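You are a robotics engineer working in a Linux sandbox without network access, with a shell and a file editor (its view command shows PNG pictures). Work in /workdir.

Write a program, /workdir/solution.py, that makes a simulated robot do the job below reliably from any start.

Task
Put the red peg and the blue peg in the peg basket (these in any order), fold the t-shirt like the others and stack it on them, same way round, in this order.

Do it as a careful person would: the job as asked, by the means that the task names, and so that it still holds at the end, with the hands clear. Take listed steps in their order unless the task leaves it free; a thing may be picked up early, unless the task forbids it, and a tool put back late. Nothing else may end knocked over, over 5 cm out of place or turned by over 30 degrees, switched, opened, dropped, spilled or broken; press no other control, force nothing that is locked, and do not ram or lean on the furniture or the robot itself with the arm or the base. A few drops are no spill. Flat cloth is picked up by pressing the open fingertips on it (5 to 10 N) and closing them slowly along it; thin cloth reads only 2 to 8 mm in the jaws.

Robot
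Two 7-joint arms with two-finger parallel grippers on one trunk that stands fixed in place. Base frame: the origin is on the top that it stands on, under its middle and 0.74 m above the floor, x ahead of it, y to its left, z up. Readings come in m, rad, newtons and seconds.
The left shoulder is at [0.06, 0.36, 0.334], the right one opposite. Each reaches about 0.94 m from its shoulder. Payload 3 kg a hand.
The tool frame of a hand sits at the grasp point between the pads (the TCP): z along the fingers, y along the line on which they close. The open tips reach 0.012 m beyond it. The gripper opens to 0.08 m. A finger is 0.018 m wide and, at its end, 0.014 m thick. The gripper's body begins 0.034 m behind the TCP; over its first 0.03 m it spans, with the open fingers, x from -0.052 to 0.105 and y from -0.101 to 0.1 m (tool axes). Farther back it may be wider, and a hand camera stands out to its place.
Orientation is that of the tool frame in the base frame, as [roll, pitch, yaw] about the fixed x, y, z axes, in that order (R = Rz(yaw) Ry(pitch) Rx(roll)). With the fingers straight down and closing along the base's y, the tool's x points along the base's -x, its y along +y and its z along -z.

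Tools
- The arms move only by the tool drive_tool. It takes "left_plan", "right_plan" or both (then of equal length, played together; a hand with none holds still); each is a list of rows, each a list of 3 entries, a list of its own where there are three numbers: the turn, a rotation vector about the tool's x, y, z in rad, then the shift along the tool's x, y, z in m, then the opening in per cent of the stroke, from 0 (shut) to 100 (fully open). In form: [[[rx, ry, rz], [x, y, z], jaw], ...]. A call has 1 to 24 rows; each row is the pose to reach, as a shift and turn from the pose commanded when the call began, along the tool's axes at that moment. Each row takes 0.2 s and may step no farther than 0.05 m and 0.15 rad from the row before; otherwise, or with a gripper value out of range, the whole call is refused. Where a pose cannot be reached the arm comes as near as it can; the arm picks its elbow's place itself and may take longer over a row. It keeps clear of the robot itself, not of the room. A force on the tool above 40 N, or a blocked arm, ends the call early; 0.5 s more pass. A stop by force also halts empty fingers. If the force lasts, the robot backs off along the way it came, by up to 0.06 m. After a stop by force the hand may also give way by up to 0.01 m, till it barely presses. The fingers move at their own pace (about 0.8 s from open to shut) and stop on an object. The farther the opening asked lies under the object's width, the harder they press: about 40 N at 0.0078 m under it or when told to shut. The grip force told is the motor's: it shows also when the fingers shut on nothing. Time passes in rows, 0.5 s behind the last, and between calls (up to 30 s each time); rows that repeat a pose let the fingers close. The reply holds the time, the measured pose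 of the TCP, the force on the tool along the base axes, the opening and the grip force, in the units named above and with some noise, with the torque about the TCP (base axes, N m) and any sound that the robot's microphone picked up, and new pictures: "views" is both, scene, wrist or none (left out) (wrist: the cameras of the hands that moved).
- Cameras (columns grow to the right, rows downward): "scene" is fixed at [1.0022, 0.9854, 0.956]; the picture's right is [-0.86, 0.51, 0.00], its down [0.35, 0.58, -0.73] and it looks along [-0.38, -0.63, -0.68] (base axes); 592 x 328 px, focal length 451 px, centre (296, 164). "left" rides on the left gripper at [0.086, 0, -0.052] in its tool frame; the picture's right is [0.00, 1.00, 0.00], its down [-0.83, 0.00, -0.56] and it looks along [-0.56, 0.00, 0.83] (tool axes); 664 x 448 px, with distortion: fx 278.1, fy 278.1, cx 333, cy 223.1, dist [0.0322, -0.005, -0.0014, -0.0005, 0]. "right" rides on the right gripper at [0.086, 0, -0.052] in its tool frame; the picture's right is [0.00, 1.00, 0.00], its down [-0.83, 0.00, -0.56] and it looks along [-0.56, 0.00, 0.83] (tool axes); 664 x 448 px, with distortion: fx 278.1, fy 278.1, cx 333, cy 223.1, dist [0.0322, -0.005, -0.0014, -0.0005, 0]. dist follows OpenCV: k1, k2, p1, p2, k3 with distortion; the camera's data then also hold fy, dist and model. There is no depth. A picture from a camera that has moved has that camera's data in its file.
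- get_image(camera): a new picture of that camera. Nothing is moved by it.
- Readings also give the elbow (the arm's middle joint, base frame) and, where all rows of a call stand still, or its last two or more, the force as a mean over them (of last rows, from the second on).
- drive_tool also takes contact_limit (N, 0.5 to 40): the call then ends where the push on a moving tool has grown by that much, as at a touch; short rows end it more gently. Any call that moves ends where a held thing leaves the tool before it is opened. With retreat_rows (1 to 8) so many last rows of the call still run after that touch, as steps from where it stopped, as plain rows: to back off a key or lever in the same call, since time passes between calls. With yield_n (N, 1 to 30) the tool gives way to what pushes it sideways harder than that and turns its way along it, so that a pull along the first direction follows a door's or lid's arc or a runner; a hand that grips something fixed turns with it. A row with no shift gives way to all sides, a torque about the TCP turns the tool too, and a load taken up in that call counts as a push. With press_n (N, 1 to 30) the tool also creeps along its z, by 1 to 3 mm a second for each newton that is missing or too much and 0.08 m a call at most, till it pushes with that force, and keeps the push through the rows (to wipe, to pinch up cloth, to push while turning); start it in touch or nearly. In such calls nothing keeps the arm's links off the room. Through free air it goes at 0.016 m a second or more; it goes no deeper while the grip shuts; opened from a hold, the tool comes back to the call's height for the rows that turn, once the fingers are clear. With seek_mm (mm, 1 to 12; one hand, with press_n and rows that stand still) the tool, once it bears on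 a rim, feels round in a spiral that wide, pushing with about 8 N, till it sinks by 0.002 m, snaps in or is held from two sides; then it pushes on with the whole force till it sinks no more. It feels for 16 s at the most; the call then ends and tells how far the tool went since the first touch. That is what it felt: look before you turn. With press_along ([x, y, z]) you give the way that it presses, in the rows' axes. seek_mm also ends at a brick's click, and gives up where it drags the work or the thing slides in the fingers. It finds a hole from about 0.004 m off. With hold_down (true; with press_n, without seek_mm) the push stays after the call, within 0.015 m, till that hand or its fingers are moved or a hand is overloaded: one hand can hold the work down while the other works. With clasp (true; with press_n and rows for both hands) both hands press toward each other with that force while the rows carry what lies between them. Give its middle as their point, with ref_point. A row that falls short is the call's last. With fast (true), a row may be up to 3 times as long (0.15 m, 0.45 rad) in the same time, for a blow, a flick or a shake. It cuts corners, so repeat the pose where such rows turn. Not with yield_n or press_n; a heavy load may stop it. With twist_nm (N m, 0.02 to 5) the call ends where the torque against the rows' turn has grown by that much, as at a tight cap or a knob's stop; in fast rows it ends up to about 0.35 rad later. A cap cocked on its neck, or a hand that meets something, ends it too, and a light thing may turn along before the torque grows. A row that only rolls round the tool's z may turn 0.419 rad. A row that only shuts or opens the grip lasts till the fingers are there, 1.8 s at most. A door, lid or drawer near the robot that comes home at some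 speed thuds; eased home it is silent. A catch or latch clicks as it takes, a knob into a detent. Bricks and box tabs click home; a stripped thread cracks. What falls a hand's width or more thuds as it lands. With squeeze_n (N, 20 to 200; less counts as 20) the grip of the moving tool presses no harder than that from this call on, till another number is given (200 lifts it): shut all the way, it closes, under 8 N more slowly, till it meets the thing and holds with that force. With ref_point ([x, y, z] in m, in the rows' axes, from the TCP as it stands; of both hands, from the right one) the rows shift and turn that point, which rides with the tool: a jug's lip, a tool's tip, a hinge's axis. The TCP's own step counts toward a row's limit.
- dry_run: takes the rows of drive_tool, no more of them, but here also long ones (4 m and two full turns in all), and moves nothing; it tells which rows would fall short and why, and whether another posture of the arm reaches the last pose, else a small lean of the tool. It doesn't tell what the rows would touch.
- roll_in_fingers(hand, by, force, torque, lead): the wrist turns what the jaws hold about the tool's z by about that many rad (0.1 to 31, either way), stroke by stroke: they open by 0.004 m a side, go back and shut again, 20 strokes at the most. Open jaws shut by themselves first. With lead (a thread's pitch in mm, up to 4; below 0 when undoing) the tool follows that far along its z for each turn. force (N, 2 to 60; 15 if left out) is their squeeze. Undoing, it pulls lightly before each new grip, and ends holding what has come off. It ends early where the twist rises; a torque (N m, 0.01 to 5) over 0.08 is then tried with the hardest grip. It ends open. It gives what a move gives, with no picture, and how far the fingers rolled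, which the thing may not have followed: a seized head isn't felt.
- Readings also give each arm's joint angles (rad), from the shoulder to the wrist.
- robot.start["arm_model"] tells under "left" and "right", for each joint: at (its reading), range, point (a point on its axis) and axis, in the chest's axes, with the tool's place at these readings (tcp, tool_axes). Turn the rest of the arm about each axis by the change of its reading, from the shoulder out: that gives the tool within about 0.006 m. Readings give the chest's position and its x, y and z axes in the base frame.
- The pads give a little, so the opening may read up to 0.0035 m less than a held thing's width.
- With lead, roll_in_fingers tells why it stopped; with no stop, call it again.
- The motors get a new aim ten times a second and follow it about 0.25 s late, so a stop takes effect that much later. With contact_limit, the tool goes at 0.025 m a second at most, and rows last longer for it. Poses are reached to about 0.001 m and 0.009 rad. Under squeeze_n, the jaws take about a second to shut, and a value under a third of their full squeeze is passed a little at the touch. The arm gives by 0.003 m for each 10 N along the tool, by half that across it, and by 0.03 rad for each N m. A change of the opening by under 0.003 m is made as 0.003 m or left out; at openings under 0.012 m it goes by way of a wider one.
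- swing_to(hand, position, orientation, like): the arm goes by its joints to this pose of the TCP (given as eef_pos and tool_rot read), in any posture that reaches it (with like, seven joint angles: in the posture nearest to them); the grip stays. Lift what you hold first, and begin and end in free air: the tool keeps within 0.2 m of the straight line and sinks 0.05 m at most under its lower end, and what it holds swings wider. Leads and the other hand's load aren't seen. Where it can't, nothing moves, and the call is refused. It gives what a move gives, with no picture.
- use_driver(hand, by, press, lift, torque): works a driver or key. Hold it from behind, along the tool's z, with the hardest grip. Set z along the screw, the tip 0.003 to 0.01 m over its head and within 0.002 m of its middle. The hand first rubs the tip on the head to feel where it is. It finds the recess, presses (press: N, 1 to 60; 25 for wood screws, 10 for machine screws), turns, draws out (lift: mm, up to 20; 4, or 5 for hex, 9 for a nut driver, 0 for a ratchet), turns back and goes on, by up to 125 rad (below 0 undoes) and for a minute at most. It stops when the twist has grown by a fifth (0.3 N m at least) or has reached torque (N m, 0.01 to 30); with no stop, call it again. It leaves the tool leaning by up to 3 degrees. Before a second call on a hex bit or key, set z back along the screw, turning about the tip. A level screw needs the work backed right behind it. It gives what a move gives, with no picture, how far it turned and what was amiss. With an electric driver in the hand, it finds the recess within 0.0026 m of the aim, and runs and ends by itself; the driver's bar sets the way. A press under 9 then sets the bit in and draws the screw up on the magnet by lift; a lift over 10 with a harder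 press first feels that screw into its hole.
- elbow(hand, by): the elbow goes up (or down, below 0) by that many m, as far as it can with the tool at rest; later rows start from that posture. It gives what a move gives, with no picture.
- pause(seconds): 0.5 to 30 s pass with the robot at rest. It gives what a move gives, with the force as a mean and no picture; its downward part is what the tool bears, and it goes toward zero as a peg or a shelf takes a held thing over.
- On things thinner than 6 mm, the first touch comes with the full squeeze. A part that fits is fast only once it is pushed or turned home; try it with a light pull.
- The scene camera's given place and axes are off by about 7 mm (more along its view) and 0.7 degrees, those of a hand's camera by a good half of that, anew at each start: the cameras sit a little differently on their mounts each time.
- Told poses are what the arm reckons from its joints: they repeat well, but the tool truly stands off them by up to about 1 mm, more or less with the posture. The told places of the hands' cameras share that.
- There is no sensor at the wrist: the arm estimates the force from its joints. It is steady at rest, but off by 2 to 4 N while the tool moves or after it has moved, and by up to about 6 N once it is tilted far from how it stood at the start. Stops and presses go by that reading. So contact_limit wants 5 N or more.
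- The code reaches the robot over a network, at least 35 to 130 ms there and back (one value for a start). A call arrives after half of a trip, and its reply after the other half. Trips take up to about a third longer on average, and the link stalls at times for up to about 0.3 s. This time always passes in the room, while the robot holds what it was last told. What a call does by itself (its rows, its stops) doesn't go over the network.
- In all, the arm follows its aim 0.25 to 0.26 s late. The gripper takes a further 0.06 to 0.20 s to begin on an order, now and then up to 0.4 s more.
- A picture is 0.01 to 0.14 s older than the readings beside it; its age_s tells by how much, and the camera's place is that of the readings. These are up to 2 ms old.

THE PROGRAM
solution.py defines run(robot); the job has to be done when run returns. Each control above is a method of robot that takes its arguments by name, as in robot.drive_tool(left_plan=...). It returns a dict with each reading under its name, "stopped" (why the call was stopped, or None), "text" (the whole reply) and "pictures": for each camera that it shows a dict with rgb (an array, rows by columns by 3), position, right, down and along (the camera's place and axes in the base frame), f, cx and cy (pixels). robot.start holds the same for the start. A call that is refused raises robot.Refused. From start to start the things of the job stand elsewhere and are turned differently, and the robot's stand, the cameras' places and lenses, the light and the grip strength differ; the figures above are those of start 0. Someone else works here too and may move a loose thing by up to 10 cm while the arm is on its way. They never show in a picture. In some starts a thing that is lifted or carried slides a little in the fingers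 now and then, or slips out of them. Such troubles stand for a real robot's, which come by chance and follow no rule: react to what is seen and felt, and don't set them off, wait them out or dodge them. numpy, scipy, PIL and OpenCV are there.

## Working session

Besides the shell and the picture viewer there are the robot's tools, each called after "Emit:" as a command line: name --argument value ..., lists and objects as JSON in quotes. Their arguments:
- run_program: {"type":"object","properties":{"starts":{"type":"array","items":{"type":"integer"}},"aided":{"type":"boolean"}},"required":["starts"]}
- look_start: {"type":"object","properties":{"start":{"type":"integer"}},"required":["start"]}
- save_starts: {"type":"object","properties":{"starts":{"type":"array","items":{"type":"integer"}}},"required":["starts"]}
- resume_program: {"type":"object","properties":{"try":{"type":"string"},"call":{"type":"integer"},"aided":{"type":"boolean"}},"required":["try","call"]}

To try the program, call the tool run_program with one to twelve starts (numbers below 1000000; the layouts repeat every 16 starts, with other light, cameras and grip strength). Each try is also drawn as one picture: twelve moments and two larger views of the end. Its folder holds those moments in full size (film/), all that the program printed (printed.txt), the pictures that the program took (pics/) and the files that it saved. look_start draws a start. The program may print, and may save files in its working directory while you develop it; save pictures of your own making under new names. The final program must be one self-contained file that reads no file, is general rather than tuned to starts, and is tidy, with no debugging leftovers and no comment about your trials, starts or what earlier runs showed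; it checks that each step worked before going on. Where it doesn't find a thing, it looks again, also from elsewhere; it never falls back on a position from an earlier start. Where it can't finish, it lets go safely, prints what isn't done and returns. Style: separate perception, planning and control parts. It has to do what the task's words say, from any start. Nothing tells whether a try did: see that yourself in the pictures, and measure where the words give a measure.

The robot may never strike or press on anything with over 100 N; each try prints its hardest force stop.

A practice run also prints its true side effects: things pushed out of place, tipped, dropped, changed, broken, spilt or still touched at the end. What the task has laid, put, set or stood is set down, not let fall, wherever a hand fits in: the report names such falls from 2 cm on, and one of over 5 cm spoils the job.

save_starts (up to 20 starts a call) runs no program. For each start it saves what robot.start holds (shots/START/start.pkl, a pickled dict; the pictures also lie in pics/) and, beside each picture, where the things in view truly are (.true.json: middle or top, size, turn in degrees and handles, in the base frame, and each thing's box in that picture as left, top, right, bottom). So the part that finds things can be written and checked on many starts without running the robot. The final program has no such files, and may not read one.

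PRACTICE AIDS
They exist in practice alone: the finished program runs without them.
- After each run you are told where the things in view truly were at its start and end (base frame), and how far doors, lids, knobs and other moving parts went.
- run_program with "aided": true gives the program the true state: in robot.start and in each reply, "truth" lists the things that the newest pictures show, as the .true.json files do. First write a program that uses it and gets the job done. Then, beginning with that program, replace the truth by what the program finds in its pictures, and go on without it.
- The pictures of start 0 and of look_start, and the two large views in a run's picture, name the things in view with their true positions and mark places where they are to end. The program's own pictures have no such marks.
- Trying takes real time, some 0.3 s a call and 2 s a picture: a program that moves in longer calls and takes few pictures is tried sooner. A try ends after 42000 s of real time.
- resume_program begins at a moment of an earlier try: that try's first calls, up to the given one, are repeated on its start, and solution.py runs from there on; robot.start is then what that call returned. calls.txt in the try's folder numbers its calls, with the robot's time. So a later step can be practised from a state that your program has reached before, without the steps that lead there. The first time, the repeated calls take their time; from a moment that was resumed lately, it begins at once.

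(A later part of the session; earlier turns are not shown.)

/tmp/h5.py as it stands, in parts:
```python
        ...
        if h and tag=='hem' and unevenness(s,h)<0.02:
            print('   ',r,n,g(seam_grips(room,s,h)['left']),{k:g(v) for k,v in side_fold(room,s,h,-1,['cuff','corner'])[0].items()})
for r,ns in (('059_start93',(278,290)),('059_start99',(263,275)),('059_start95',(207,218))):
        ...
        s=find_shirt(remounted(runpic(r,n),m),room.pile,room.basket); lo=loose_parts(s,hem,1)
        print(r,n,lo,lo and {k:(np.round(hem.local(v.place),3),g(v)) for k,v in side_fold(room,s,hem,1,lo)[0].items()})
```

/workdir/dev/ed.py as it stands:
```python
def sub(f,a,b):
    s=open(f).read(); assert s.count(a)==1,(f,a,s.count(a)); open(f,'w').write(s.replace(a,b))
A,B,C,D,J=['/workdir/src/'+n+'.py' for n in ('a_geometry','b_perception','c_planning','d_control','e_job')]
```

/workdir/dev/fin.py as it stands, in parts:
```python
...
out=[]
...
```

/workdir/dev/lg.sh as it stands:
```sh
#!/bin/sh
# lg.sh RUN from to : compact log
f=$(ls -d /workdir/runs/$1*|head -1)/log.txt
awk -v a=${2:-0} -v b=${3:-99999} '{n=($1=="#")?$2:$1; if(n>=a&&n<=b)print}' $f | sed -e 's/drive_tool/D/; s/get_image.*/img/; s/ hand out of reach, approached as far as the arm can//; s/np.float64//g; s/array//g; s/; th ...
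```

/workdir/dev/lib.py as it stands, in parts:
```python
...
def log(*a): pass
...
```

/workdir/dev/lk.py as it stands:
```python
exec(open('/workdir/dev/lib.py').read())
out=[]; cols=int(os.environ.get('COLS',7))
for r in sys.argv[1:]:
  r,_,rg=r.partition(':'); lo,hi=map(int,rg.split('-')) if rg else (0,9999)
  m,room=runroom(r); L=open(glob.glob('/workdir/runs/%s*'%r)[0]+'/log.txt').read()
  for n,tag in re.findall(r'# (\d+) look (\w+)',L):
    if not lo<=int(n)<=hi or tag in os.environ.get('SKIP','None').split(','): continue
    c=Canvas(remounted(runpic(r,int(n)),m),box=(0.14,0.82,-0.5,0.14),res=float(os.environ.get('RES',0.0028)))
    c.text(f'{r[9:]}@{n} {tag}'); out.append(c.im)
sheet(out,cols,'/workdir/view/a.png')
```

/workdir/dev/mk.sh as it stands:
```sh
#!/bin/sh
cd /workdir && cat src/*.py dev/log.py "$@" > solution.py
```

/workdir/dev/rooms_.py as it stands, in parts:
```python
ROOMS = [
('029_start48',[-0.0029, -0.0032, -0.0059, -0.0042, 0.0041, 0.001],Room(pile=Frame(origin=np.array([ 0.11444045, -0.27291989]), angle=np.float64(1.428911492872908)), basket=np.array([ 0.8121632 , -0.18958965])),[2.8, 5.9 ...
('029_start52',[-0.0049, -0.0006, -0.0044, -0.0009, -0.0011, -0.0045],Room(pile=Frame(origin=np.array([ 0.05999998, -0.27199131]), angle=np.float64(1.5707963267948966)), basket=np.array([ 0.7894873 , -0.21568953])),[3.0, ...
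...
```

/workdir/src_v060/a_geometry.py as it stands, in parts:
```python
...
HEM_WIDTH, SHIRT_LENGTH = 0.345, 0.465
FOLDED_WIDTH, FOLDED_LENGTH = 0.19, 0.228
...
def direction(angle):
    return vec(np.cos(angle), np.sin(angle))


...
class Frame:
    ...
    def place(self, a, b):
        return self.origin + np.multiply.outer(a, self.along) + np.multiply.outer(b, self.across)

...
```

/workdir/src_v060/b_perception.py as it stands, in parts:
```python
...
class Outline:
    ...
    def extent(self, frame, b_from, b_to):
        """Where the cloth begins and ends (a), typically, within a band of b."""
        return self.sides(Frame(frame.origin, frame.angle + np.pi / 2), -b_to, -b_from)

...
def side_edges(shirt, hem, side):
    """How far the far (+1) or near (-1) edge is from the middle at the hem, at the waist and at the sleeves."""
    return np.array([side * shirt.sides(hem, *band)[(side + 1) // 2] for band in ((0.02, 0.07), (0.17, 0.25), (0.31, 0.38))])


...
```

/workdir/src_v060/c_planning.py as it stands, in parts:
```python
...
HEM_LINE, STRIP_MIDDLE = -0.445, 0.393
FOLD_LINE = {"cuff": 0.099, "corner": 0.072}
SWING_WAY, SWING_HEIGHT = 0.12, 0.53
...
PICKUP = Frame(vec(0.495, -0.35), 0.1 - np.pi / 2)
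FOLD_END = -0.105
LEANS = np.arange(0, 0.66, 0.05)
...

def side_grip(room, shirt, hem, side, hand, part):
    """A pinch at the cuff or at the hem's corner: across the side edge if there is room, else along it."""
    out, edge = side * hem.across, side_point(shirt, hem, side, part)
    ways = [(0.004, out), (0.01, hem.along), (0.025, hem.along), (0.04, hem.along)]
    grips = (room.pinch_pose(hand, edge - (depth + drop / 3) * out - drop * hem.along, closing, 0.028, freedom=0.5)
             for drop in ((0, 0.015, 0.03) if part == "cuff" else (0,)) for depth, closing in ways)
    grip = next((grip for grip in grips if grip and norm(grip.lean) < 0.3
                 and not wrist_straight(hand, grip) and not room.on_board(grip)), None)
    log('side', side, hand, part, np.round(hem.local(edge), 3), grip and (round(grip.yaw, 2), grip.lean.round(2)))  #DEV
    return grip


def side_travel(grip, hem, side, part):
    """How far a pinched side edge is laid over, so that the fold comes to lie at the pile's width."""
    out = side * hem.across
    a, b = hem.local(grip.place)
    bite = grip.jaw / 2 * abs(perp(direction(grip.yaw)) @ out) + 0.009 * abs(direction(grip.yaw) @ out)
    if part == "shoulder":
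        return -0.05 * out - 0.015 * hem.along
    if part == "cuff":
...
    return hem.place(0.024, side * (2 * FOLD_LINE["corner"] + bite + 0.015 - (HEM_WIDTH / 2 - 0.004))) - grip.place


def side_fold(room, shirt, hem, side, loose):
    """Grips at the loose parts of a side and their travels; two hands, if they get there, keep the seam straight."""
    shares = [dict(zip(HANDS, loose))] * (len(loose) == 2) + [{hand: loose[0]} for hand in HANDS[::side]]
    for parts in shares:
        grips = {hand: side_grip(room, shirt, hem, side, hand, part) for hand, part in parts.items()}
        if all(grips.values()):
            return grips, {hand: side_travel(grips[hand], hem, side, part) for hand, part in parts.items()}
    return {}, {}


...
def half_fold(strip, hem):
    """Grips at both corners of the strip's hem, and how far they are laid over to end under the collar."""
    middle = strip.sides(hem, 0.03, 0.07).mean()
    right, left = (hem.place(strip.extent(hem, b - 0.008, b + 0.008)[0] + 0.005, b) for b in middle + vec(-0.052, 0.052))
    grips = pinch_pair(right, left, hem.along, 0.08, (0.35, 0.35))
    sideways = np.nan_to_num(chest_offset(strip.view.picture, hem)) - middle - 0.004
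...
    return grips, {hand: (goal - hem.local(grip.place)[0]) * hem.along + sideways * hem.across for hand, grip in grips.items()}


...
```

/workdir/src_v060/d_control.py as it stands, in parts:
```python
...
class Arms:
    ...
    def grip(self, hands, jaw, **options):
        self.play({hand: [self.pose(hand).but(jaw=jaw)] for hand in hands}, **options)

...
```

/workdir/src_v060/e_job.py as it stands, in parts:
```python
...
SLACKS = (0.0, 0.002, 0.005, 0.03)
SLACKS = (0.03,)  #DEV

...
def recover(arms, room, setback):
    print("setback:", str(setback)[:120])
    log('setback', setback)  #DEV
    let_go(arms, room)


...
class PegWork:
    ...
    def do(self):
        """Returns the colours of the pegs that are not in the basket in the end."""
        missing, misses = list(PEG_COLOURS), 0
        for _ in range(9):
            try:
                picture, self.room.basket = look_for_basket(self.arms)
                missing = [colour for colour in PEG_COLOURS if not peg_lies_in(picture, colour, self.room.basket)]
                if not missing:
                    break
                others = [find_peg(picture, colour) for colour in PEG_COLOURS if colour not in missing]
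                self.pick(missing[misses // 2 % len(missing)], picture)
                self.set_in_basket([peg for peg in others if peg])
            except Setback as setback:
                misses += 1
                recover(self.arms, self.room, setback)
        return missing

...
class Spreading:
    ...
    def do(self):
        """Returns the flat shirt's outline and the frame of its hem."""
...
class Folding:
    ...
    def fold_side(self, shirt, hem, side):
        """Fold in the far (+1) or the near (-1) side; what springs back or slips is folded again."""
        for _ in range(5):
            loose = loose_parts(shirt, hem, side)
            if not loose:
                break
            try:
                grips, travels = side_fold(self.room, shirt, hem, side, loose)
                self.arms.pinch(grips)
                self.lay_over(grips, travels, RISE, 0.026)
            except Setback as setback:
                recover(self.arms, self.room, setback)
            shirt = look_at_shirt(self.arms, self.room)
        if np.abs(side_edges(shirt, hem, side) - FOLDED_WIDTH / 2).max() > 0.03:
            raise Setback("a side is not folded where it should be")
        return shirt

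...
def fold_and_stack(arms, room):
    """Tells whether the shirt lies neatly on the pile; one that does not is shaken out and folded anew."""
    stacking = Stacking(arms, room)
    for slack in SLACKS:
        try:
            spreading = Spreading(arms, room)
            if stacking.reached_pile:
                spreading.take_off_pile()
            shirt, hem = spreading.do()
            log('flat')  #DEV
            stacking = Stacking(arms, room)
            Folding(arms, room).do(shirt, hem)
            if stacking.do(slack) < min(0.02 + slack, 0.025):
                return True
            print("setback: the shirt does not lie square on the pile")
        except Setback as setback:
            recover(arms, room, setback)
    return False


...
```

```bash
cd /workdir; cat > /tmp/e3.py <<'E'
exec(open('dev/ed.py').read())
sub(C,'def side_grip(room, shirt, hem, side, hand, part):','def side_grip(room, shirt, hem, side, hand, part, jaw=0.028):')
sub(C,'drop * hem.along, closing, 0.028, freedom=0.5)','drop * hem.along, closing, jaw, freedom=0.5)')
sub(C,'''def side_travel(grip, hem, side, part):
    """How far a pinched side edge is laid over, so that the fold comes to lie at the pile's width."""
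''','''def side_travel(grip, shirt, hem, side, part):
    """How far a pinched side edge is laid over; the second fold makes up for the first, to give the pile's width."""
''')
sub(C,"+ 0.009 * abs(direction(grip.yaw) @ out)","+ 0.034 * (direction(grip.yaw) @ out) ** 2")
sub(C,'''        return hem.place(a - 0.016, side * (2 * FOLD_LINE["cuff"] + bite + 0.015) - b) - grip.place
''','''        spare = FOLDED_WIDTH / 2 - side_edges(shirt, hem, -side)[2]
        line = FOLD_LINE["cuff"] + np.clip(0.7 * spare, -0.007, 0.007) * (abs(spare) < 0.03)
        return hem.place(a - 0.016, side * (2 * line + bite + 0.015) - b) - grip.place
''')
sub(C,'"cuff": 0.099','"cuff": 0.097')
sub(C,'def side_fold(room, shirt, hem, side, loose):','def side_fold(room, shirt, hem, side, loose, jaw):')
sub(C,'side_grip(room, shirt, hem, side, hand, part) for hand','side_grip(room, shirt, hem, side, hand, part, jaw) for hand')
sub(C,'side_travel(grips[hand], hem, side, part)','side_travel(grips[hand], shirt, hem, side, part)')
sub(C,'FOLD_END = -0.105','FOLD_END = -0.101')
sub(C,'''    goal = strip.extent(hem, -0.06, 0.06)[0] + SHIRT_LENGTH - 0.015
''','''    start, collar = strip.extent(hem, -0.06, 0.06)
    curled = np.clip(start + SHIRT_LENGTH - collar, 0, 0.02)
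    goal = start + SHIRT_LENGTH - 1.3 * curled - 0.015
''')
sub(J,'''        for _ in range(5):
            loose = loose_parts''','''        jaw = 0.028
        for _ in range(5):
            loose = loose_parts''')
sub(J,'side_fold(self.room, shirt, hem, side, loose)','side_fold(self.room, shirt, hem, side, loose, jaw)')
sub(J,'''            except Setback as setback:
                recover(self.arms, self.room, setback)
            shirt = look_at_shirt''','''            except Setback as setback:
                jaw += 0.01
                recover(self.arms, self.room, setback)
            shirt = look_at_shirt''')
sub(J,"SLACKS = (0.03,)  #DEV","SLACKS = (0.029, 0.03)  #DEV")
sub(J,'''            if stacking.do(slack) < min(0.02 + slack, 0.025):
''','''            if slack == 0.029: stacking.do(slack); continue  #DEV
            if stacking.do(slack) < min(0.022 + slack, 0.025):
''')
E
python3 /tmp/e3.py; sed -i "s/\['cuff','corner'\])/['cuff','corner'],0.028)/; s/hem,1,lo)/hem,1,lo,0.038)/" /tmp/h5.py; python3 /tmp/h5.py 2>&1 | sed 's/np.float64//g' | tail -6 | cut -c1-200; sh dev/mk.sh; cat dev/fin.py
```

```text
059_start93 278 ['cuff', 'corner'] {'left': (array([0.35 , 0.199]), ([0.587, -0.116], (-1.56), [-0.0, 0.05])), 'right': (array([0.028, 0.169]), ([0.56, -0.438], (1.58), [0.0, -0.05]))}
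059_start93 290 ['shoulder'] {'left': (array([0.41, 0.12]), ([0.508, -0.056], (-1.56), [-0.0, 0.2]))}
059_start99 263 ['cuff', 'corner'] {'left': (array([0.326, 0.219]), ([0.604, -0.126], (-1.58), [0.12, 0.05])), 'right': (array([0.023, 0.171]), ([0.554, -0.428], (1.56), [0.0, 0.0]))}
059_start99 275 ['shoulder'] {'left': (array([0.405, 0.108]), ([0.493, -0.046], (-1.58), [0.0, 0.2]))}
059_start95 207 ['cuff', 'corner'] {'left': (array([0.351, 0.199]), ([0.59, -0.092], (-1.55), [-0.0, 0.05])), 'right': (array([0.021, 0.169]), ([0.566, -0.422], (1.59), [0.06, 0.0]))}
059_start95 218 [] []
# strip, bundle, askew, stack and the last left picture of runs
exec(open('/workdir/dev/lib.py').read())
out=[]
for r in sys.argv[1:]:
  d=glob.glob('/workdir/runs/%s*'%r)[0]; r=os.path.basename(d)
  m,room=runroom(r); L=open(d+'/log.txt').read()
  last=None; items=[]
  for n,tag in re.findall(r'# (\d+) (flat|edges|bundle|stacked)',L):
    if tag=='edges': last=n; continue
    if tag=='bundle' and last: items.append((last,'strip'))
    if tag=='stacked' and items and items[-1][1]=='stacked': tag='side'
    items.append((n,tag))
  for n,tag in items:
    try: p=remounted(runpic(r,int(n)),m)
    except ValueError: continue
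    if tag=='side':
        out.append(np.array(Image.fromarray(p['rgb']).crop((140,88,500,448)).resize((320,320)))); continue
    if tag=='stacked':
        o=room.pile.origin; c=Canvas(p,box=(o[0]-0.16,o[0]+0.16,o[1]-0.16,o[1]+0.16),res=0.001,z=0.066); c.line(room.pile.corners(0.228,0.19),closed=True)
    elif tag=='flat': c=Canvas(p,box=(0.18,0.724,-0.49,0.054),res=0.0017,z=0.004)
    elif tag=='strip': c=Canvas(p,box=(0.137,0.649,-0.47,0.042),res=0.0016,z=0.004)
    else:
        sh=find_shirt(p,room.pile,room.basket); o=sh.centre; c=Canvas(p,box=(o[0]-0.16,o[0]+0.16,o[1]-0.16,o[1]+0.16),res=0.001,z=0.012)
    c.text(f'{r[:3]}/{r[9:]}@{n}'); out.append(cv2.resize(c.im,(320,320)))
sheet(out,int(os.environ.get('COLS',5)),'/workdir/view/a.png'); print(len(out))
```

Emit:
run_program --starts '[106,108,98,104]'

```text
start 106: the program ran to its end; ended at 1405 s after 623 calls; force stops 1, the hardest at 48 N; side effects: none; picture: runs/061_start106/film.png
truly, at the start (base frame, m): red peg middle [0.763, 0.289, 0.018], turned 29.0 degrees; peg basket top [0.708, 0.425, 0.015], turned -146.0 degrees; blue peg middle [0.813, 0.323, 0.018], turned 38.0 degrees; yellow t-shirt middle [0.446, 0.119, 0.035], its own corners (two of the hem, then the upper outer ends) [[0.5, 0.059, 0.002], [0.434, 0.1, 0.001], [0.504, 0.201, 0.001], [0.438, 0.025, 0.003]], the middle of its top edge [0.419, 0.221, 0.002], 17% lying open; peg basket middle [0.708, 0.425, 0.033], turned -146.0 degrees
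truly, at the end (base frame, m): red peg middle [0.719, 0.42, 0.023], turned 31.0 degrees; peg basket top [0.71, 0.414, 0.015], turned -149.0 degrees; blue peg middle [0.701, 0.409, 0.023], turned 32.0 degrees; yellow t-shirt middle [0.17, -0.186, 0.068], its own corners (two of the hem, then the upper outer ends) [[0.078, -0.149, 0.079], [0.142, -0.06, 0.061], [0.168, -0.196, 0.066], [0.162, -0.184, 0.06]], the middle of its top edge [0.095, -0.1, 0.058], 24% lying open

start 108: the program ran to its end; ended at 1279 s after 571 calls; force stops 2, the hardest at 52 N; side effects: none; picture: runs/061_start108/film.png
truly, at the start (base frame, m): red peg middle [0.786, 0.327, 0.018], turned 41.0 degrees; peg basket top [0.705, 0.448, 0.015], turned -134.0 degrees; blue peg middle [0.828, 0.37, 0.018], turned 50.0 degrees; yellow t-shirt middle [0.458, 0.105, 0.037], its own corners (two of the hem, then the upper outer ends) [[0.419, 0.048, 0.002], [0.429, 0.101, 0.002], [0.529, 0.189, 0.001], [0.493, 0.05, 0.005]], the middle of its top edge [0.487, 0.124, 0.058], 17% lying open; peg basket middle [0.705, 0.448, 0.033], turned -134.0 degrees; peg board middle [0.753, 0.401, 0.005], turned 46.0 degrees
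truly, at the end (base frame, m): red peg middle [0.714, 0.459, 0.023], turned 45.0 degrees; peg basket top [0.704, 0.451, 0.015], turned -136.0 degrees; blue peg middle [0.696, 0.443, 0.023], turned 42.0 degrees; yellow t-shirt middle [0.244, -0.129, 0.066], its own corners (two of the hem, then the upper outer ends) [[0.117, -0.065, 0.071], [0.183, -0.013, 0.067], [0.289, -0.107, 0.075], [0.21, -0.103, 0.069]], the middle of its top edge [0.177, -0.038, 0.067], 26% lying open
setback: the left hand holds nothing

start 98: the program ran to its end; ended at 671 s after 319 calls; force stops 1, the hardest at 59 N; side effects: none; picture: runs/061_start98/film.png
truly, at the start (base frame, m): red peg middle [0.81, 0.317, 0.018], turned 45.0 degrees; peg basket top [0.721, 0.433, 0.015], turned -130.0 degrees; blue peg middle [0.849, 0.363, 0.018], turned 54.0 degrees; yellow t-shirt middle [0.473, 0.121, 0.035], its own corners (two of the hem, then the upper outer ends) [[0.419, 0.181, 0.002], [0.486, 0.141, 0.001], [0.415, 0.04, 0.001], [0.482, 0.216, 0.003]], the middle of its top edge [0.5, 0.019, 0.002], 17% lying open; peg basket middle [0.721, 0.433, 0.033], turned -130.0 degrees; folded yellow t-shirt middle [0.243, -0.107, 0.041], turned 43.0 degrees
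truly, at the end (base frame, m): red peg middle [0.728, 0.441, 0.023], turned 47.0 degrees; peg basket top [0.721, 0.434, 0.015], turned -131.0 degrees; blue peg middle [0.713, 0.426, 0.023], turned 46.0 degrees; yellow t-shirt middle [0.24, -0.112, 0.067], its own corners (two of the hem, then the upper outer ends) [[0.143, -0.069, 0.07], [0.173, -0.007, 0.061], [0.27, -0.069, 0.062], [0.207, -0.09, 0.085]], the middle of its top edge [0.168, -0.024, 0.064], 27% lying open

start 104: the program ran to its end; ended at 994 s after 441 calls; force stops 0; side effects: none; picture: runs/061_start104/film.png
truly, at the start (base frame, m): red peg middle [0.795, 0.317, 0.018], turned 64.0 degrees; peg basket top [0.674, 0.398, 0.015], turned -112.0 degrees; blue peg middle [0.818, 0.373, 0.018], turned 73.0 degrees; yellow t-shirt middle [0.473, 0.121, 0.035], its own corners (two of the hem, then the upper outer ends) [[0.419, 0.181, 0.002], [0.486, 0.141, 0.001], [0.415, 0.04, 0.001], [0.482, 0.216, 0.003]], the middle of its top edge [0.5, 0.019, 0.002], 17% lying open; peg basket middle [0.674, 0.398, 0.033], turned -112.0 degrees
truly, at the end (base frame, m): red peg middle [0.683, 0.403, 0.023], turned 67.0 degrees; peg basket top [0.679, 0.393, 0.015], turned -111.0 degrees; blue peg middle [0.675, 0.382, 0.023], turned 68.0 degrees; yellow t-shirt middle [0.27, -0.136, 0.065], its own corners (two of the hem, then the upper outer ends) [[0.174, -0.075, 0.06], [0.209, -0.02, 0.062], [0.276, -0.081, 0.065], [0.237, -0.11, 0.074]], the middle of its top edge [0.192, -0.054, 0.064], 27% lying open
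```

```bash
cd /workdir; cat > dev/seq.py <<'E'
import re,glob,sys
for r in sys.argv[1:]:
  for f in sorted(glob.glob(f'/workdir/runs/{r}*/log.txt')):
    L=open(f).read(); out=[]
    for m in re.finditer(r'# (\d+) (look (\w+)|edges (.*)|size (.*)|stacked (.*)|setback (.*)|swing (.*))|\n(\d+) .*limit at (\d+) N',L):
        n=m.group(1)
        if m.group(3):
            u=re.search(r'# %s placed (\w+) .* uneven (\S+) up (\w+)'%n,L)
            out.append(m.group(3)[:2]+(('(%s%s%s)'%(u.group(2),'' if u.group(1)=='True' else '*','U' if u.group(3)=='True' else '')) if u and m.group(3)=='hem' else ''))
        elif m.group(4):
            e=[round(1000*x) for x in eval(m.group(4))]
            if min(e)<160: out.append('e'+str(e).replace(' ',''))
        elif m.group(5): out.append('size['+m.group(5)+']')
        elif m.group(6):
            s='STACK'+re.sub(' +',' ',m.group(6))+'\n    '
            if out[-1]!=s: out.append(s)
        elif m.group(7): out.append(f'!{n}:'+m.group(7)[:40])
        elif m.group(8): out.append('sw '+m.group(8))
        else: out.append(f'FORCE{m.group(10)}@{m.group(9)}')
    print(f.split('/')[3],' '.join(out))
E
python3 dev/seq.py 061; python3 dev/fin.py 061_start106 061_start108
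```

```text
061_start104 No he li di sl di sl li di sl li di sl he(0.004) e[86,90,85,85] e[88,99,98,98] sw -0.023 0.002 size[0.23 0.201 0.189 -0.01] size[0.226 0.204 0.194 0.22] STACK[0.012 0.01 ] [0.002 0.001 0.015 0.004]
     he li di sl he(0.031) sl he(0.007) e[84,94,92,95] e[86,98,112,114] sw -0.009 0.004 size[0.238 0.198 0.193 0.0] size[0.237 0.2 0.196 0.12] STACK[0.006 0.013] [0. 0.003 0.002 0.012]
    
061_start106 No he li li di sl di sl he(0.153) sl di sl FORCE48@175 di sl li di sl di sl di sl di sl he(0.005*U) he(0.006U) pa he(0.016) sl he(0.003) e[85,94,96,97] e[89,102,109,113] sw nan nan size[0.242 0.201 0.194 0.02] size[0.232 0.2 0.196 0.08] STACK[0.002 0.007] [0.01 0.008 0.004 0.018]
     he li di sl di sl he(0.007) e[84,102,104,104] e[82,92,91,91] sw -0.018 -0.004 size[0.245 0.193 0.19 0.01] size[0.235 0.196 0.192 0.09] STACK[ 0.006 -0. ] [ 0.004 -0.002 0.006 0.014]
    
061_start108 No he li di sl he(0.013) sl he(-0.0) e[81,88,105,105] e[87,94,91,90] sw -0.018 0.034 size[0.246 0.192 0.178 -0.05] size[0.241 0.194 0.179 0.06] STACK[ 0.01 -0.007] [-0.005 0.025 0.022 0.006]
     he li di sl di sl li di sl di sl he(0.038) sl he(0.059*U) he(0.051U) FORCE52@394 pa !408:the left hand holds nothing pa he(0.047) sl he(0.021) sl he(0.005) e[85,88,77,77] e[87,100,113,117] FORCE52@513 e[88,108,111,109] sw 0.009 -0.007 size[0.243 0.192 0.19 -0.01] size[0.236 0.191 0.189 0.1] STACK[0.002 0.015] [-0.001 0.017 0.007 0.009]
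    
061_start98 No he li di sl he(-0.001) FORCE59@103 e[78,92,98,101] e[85,99,104,106] sw 0.004 nan size[0.244 0.203 0.196 -0.03] size[0.233 0.202 0.197 0.12] STACK[0.009 0.013] [-0. 0.008 0.011 0.007]
     he li di sl he(0.009) e[81,91,93,94] e[86,107,116,117] sw 0.02 -0.002 size[0.243 0.203 0.199 -0.09] size[0.235 0.204 0.199 0.18] STACK[0.01 0.014] [-0.001 0.009 0.006 0.01 ]
    
20
```

View /workdir/view/a.png

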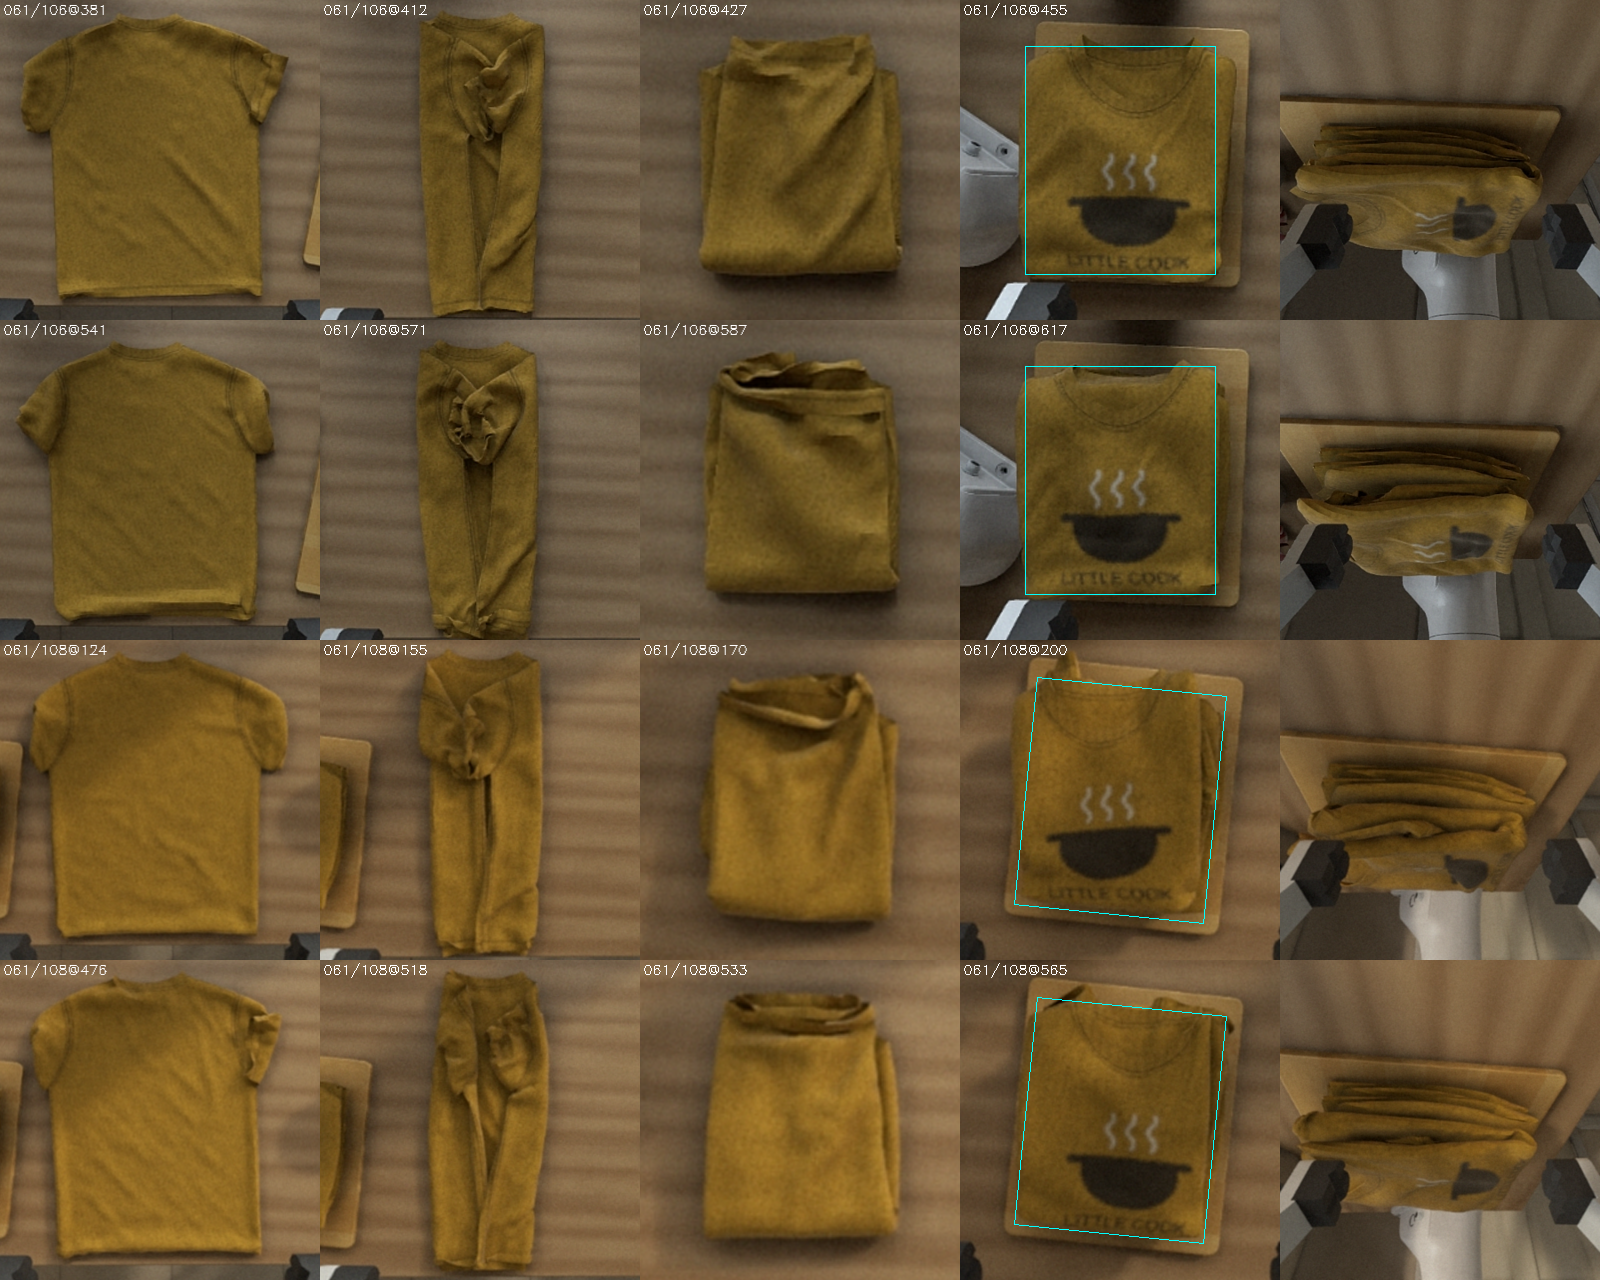

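```bash
cd /workdir; python3 dev/fin.py 061_start98 061_start104; sh dev/lg.sh 061_start98 98 104 300 | grep -v misfit;  sh dev/lg.sh 061_start108 389 395 150| grep -v misfit; sh dev/lg.sh 061_start108 507 515 150| grep -v misfit;  sh dev/lg.sh 061_start106 171 176 300| grep -v misfit
```

```text
20
98 img
# 98 look hem 1 1 0
# 98 placed True Frame(origin=([ 0.44672323, -0.45297734]), angle=(1.5370006643221146)) uneven -0.001 up False
# 98 flat
# 98 edges [0.17, 0.176, 0.233, 0.251]
# 98 side -1 left cuff [ 0.367 -0.25 ] ((-2.8), ([0.14, 0.05]))
# 98 side -1 right corner [ 0.026 -0.168] ((1.54), ([-0.06,  0.  ]))
99 D t=195.5 l:[0.258,-0.109,0.044] y-2.80 o28.3 F[-1,-1,-1] q[0.5,0.2,0.3,2.8,-0.8,0.3,-0.4] r:[0.284,-0.422,0.043] y1.53 o28.3 F[2,0,0] q[0.3,0.5,0.2,2.3,-0.3,0.5,-1.6]
100 D t=196.7 l:[0.258,-0.11,0.026] y-2.80 o28.3 F[0,-1,0] q[0.5,0.3,0.2,2.8,-1.0,0.2,-0.3] r:[0.285,-0.422,0.025] y1.53 o28.3 F[2,0,1] q[0.3,0.5,0.2,2.3,-0.3,0.4,-1.6]
101 D t=197.4 l:[0.258,-0.109,0.02] y-2.80 o28.3 F[0,-1,-1] q[0.6,0.3,0.2,2.8,-1.0,0.2,-0.3] r:[0.283,-0.42,0.02] y1.54 o28.3 F[2,-1,1] q[0.3,0.5,0.2,2.3,-0.3,0.4,-1.6]
102 D t=198.2 l:[0.258,-0.109,0.017] y-2.80 o28.3 F[0,-1,0] q[0.6,0.3,0.2,2.8,-1.0,0.2,-0.2] r:[0.284,-0.421,0.016] y1.53 o28.3 F[1,-1,0] q[0.3,0.5,0.2,2.3,-0.3,0.4,-1.6]
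103 D t=199.4 l:[0.258,-0.11,0.017] y-2.79 o28.3 F[-1,-1,1] q[0.6,0.3,0.2,2.8,-1.0,0.2,-0.2] r:[0.285,-0.421,0.016] y1.53 o28.3 F[0,0,2] q[0.3,0.6,0.2,2.3,-0.3,0.4,-1.6] STOP stopped in row 1 (left hand): the force on the tool passed its limit at 59 N (the readings are from after the stop)
104 D t=205.0 l:[0.258,-0.111,0.016] y-2.80 o3.1 F[1,-1,5] q[0.6,0.3,0.2,2.8,-1.0,0.2,-0.2] r:[0.285,-0.421,0.015] y1.54 o2.2 F[1,0,1] q[0.3,0.6,0.2,2.3,-0.3,0.4,-1.6]
389 D t=893.8 l:[0.25,-0.201,0.044] y-3.15 o39.9 F[1,0,0] q[0.7,0.3,0.2,2.6,0.4,0.2,-1.9] r:[0.297,-0.421,0.042] y1.64 o28.3 F[-2,2,-2] q[0.3,0.5,0.2,
390 D t=895.1 l:[0.252,-0.201,0.026] y-3.14 o39.9 F[1,1,1] q[0.7,0.4,0.2,2.6,0.4,0.2,-1.9] r:[0.297,-0.421,0.025] y1.64 o28.3 F[-1,0,-1] q[0.3,0.5,0.2
391 D t=895.9 l:[0.252,-0.201,0.021] y-3.15 o39.9 F[0,0,-1] q[0.7,0.4,0.2,2.6,0.5,0.2,-1.9] r:[0.296,-0.42,0.02] y1.64 o28.3 F[-1,0,0] q[0.3,0.5,0.2,2
392 D t=896.7 l:[0.251,-0.201,0.018] y-3.14 o39.9 F[1,-1,4] q[0.7,0.4,0.2,2.6,0.4,0.1,-1.9] r:[0.296,-0.421,0.017] y1.64 o28.1 F[-1,1,3] q[0.3,0.6,0.2
393 D t=897.4 l:[0.252,-0.202,0.018] y-3.15 o39.8 F[0,-1,6] q[0.7,0.4,0.2,2.6,0.4,0.1,-1.9] r:[0.296,-0.421,0.016] y1.64 o27.9 F[-3,-1,12] q[0.3,0.6,0
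394 D t=898.0 l:[0.252,-0.203,0.018] y-3.16 o4.3 F[1,-1,1] q[0.7,0.4,0.2,2.6,0.4,0.1,-1.9] r:[0.297,-0.422,0.017] y1.64 o2.2 F[-1,0,3] q[0.3,0.6,0.2,2
395 D t=898.8 l:[0.252,-0.203,0.018] y-3.16 o4.3 F[1,-1,3] q[0.7,0.4,0.2,2.6,0.4,0.1,-1.9] r:[0.297,-0.421,0.017] y1.64 o2.2 F[0,0,3] q[0.3,0.6,0.2,2.
507 img
# 507 edges [0.087, 0.1, 0.113, 0.117]
# 507 side 1 left shoulder [0.421 0.117] ((-1.57), ([-0. ,  0.2]))
508 D t=1158.8 l:[0.498,-0.02,0.046] y-1.57 o28.3 F[0,1,0] q[0.2,0.1,-0.1,2.9,-0.4,0.3,-0.3] r:[0.031,-0.661,0.3] y-0.78 o79.9 F[0,-2,-1] q[-0.3,-0.3,
509 D t=1159.9 l:[0.498,-0.025,0.026] y-1.57 o28.3 F[0,0,0] q[0.2,0.2,-0.1,2.8,-0.4,0.2,-0.3] r:[0.031,-0.661,0.3] y-0.78 o79.9 F[0,-2,-1] q[-0.3,-0.3
510 D t=1160.7 l:[0.499,-0.024,0.02] y-1.57 o28.3 F[0,0,0] q[0.2,0.3,-0.1,2.8,-0.4,0.2,-0.3] r:[0.031,-0.661,0.3] y-0.78 o79.9 F[0,-2,-1] q[-0.3,-0.3,
511 D t=1161.5 l:[0.497,-0.024,0.018] y-1.57 o28.1 F[0,1,2] q[0.2,0.3,-0.2,2.8,-0.4,0.2,-0.3] r:[0.031,-0.661,0.3] y-0.78 o79.9 F[0,-2,-1] q[-0.3,-0.3
512 D t=1162.2 l:[0.498,-0.025,0.017] y-1.58 o28.3 F[-1,0,5] q[0.2,0.3,-0.2,2.8,-0.4,0.2,-0.3] r:[0.031,-0.661,0.3] y-0.78 o79.9 F[0,-2,-2] q[-0.3,-0.
513 D t=1163.1 l:[0.497,-0.026,0.017] y-1.58 o25.3 F[2,0,5] q[0.2,0.3,-0.2,2.8,-0.4,0.2,-0.3] r:[0.031,-0.661,0.3] y-0.78 o79.9 F[0,-2,-1] q[-0.3,-0.3
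514 D t=1164.3 l:[0.497,-0.026,0.017] y-1.58 o3.1 F[0,-2,4] q[0.2,0.3,-0.2,2.8,-0.4,0.2,-0.3] r:[0.031,-0.661,0.3] y-0.78 o79.9 F[0,-2,0] q[-0.3,-0.3,
515 D t=1165.7 l:[0.447,-0.038,0.025] y-1.57 o3.1 F[0,-1,0] q[0.3,0.2,-0.1,2.9,-0.4,0.2,-0.2] r:[0.031,-0.661,0.3] y-0.78 o79.9 F[0,-2,0] q[-0.3,-0.3,
171 D t=371.8 l:[0.575,-0.334,0.024] y-3.82 o55.0 F[0,-1,1] q[0.2,0.7,0.1,1.9,-0.1,0.5,-2.6] r:[0.257,-0.017,0.025] y-0.48 o55.0 F[3,3,0] q[0.9,0.6,0.3,2.2,-0.5,0.3,1.3]
172 D t=372.8 l:[0.576,-0.333,0.02] y-3.82 o55.0 F[0,-1,1] q[0.2,0.7,0.1,1.9,-0.1,0.5,-2.6] r:[0.256,-0.017,0.021] y-0.48 o55.0 F[2,3,0] q[0.9,0.6,0.3,2.2,-0.5,0.3,1.3]
173 D t=373.5 l:[0.576,-0.335,0.015] y-3.81 o55.0 F[0,-1,1] q[0.2,0.7,0.1,1.9,-0.1,0.5,-2.6] r:[0.256,-0.016,0.017] y-0.48 o55.0 F[3,0,4] q[0.9,0.6,0.3,2.2,-0.5,0.3,1.3]
174 D t=374.3 l:[0.575,-0.334,0.014] y-3.82 o55.0 F[0,-1,4] q[0.2,0.7,0.1,1.9,-0.1,0.5,-2.6] r:[0.256,-0.016,0.017] y-0.48 o55.0 F[-1,-1,12] q[0.9,0.6,0.3,2.2,-0.5,0.3,1.3]
175 D t=375.3 l:[0.576,-0.334,0.015] y-3.82 o4.4 F[1,-1,2] q[0.2,0.7,0.1,1.9,-0.2,0.5,-2.6] r:[0.257,-0.018,0.016] y-0.48 o7.5 F[1,2,0] q[0.9,0.6,0.3,2.2,-0.5,0.3,1.3] STOP stopped in row 1 (right hand): the force on the tool passed its limit at 48 N (the readings are from after the stop)
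176 D t=376.0 l:[0.576,-0.334,0.014] y-3.82 o4.4 F[1,-1,2] q[0.2,0.7,0.1,1.9,-0.2,0.5,-2.6] r:[0.256,-0.018,0.016] y-0.48 o7.7 F[1,2,0] q[0.9,0.6,0.3,2.2,-0.5,0.3,1.3]
```

View /workdir/view/a.png

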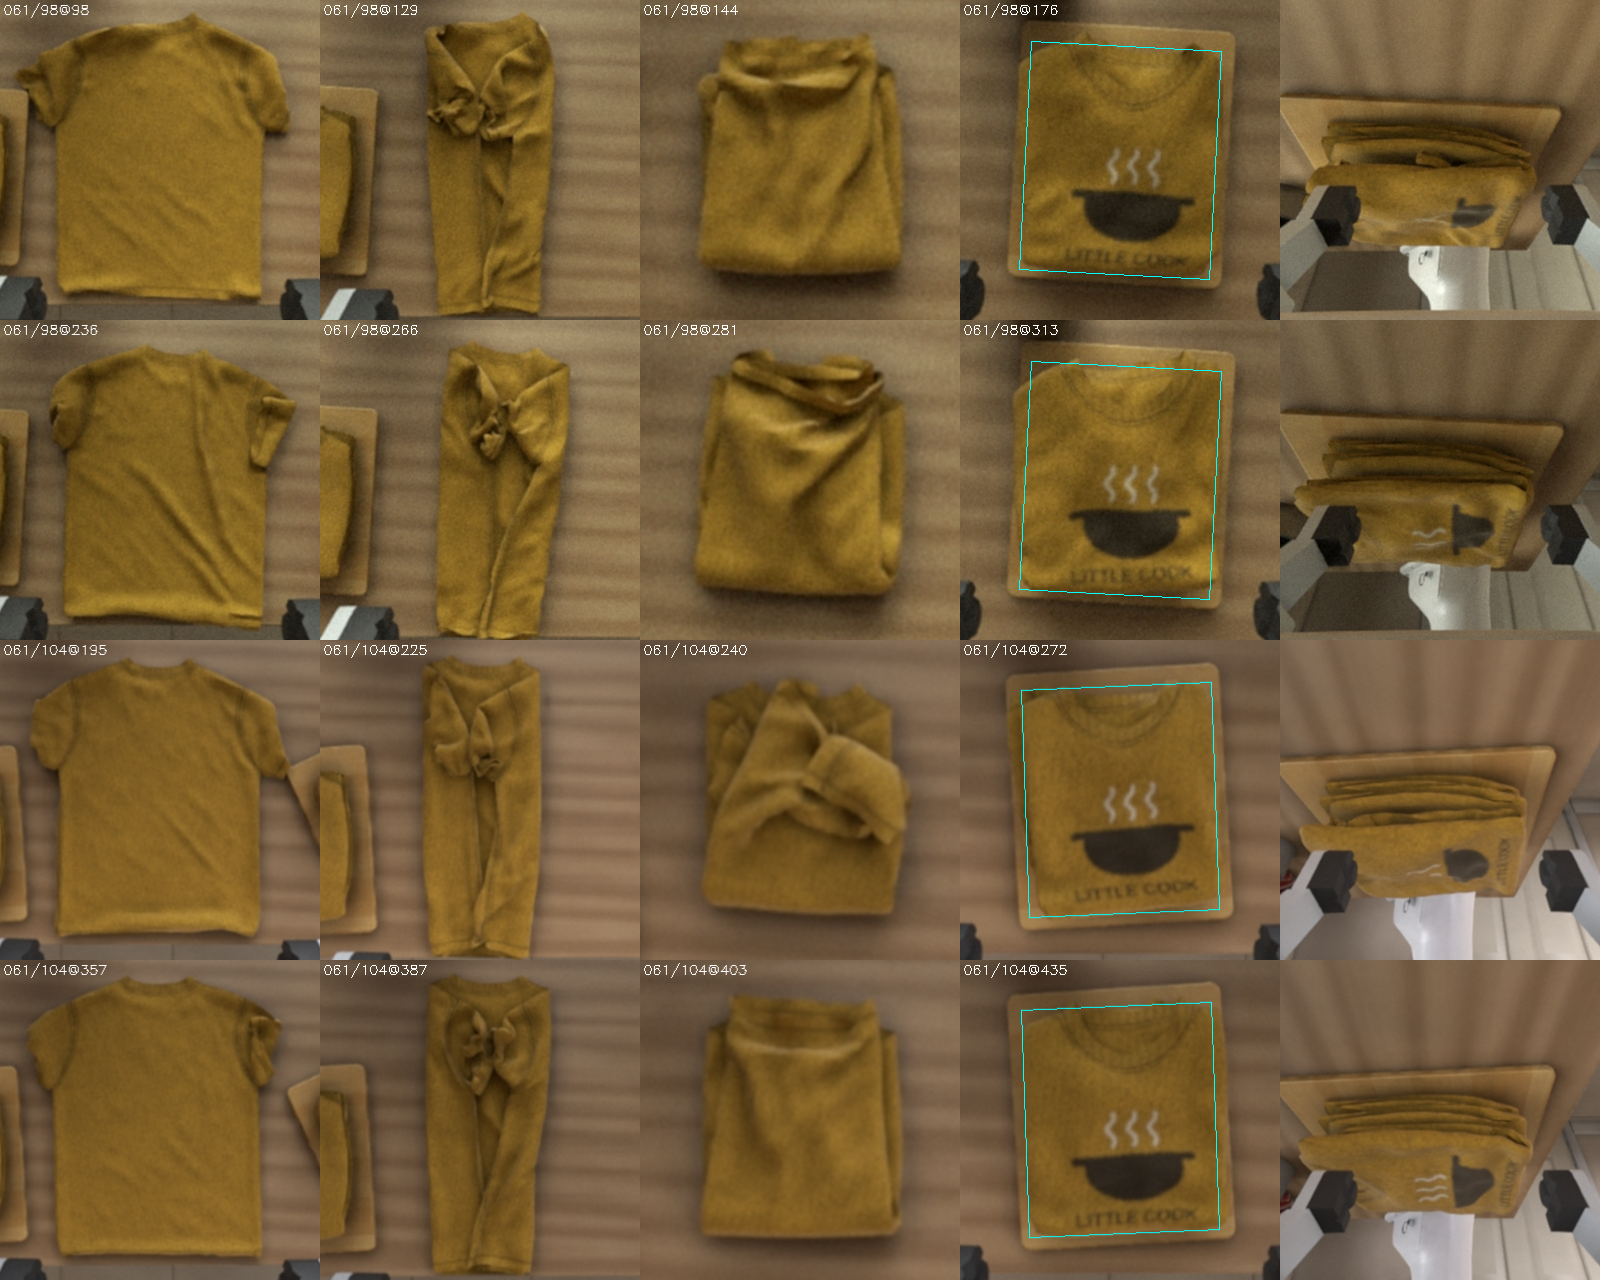

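```bash
cd /workdir; COLS=9 RES=0.0036 SKIP=None,heap python3 dev/lk.py 061_start106:60-330 061_start104:60-190 061_start108:220-380
```

```text
(no output)
```

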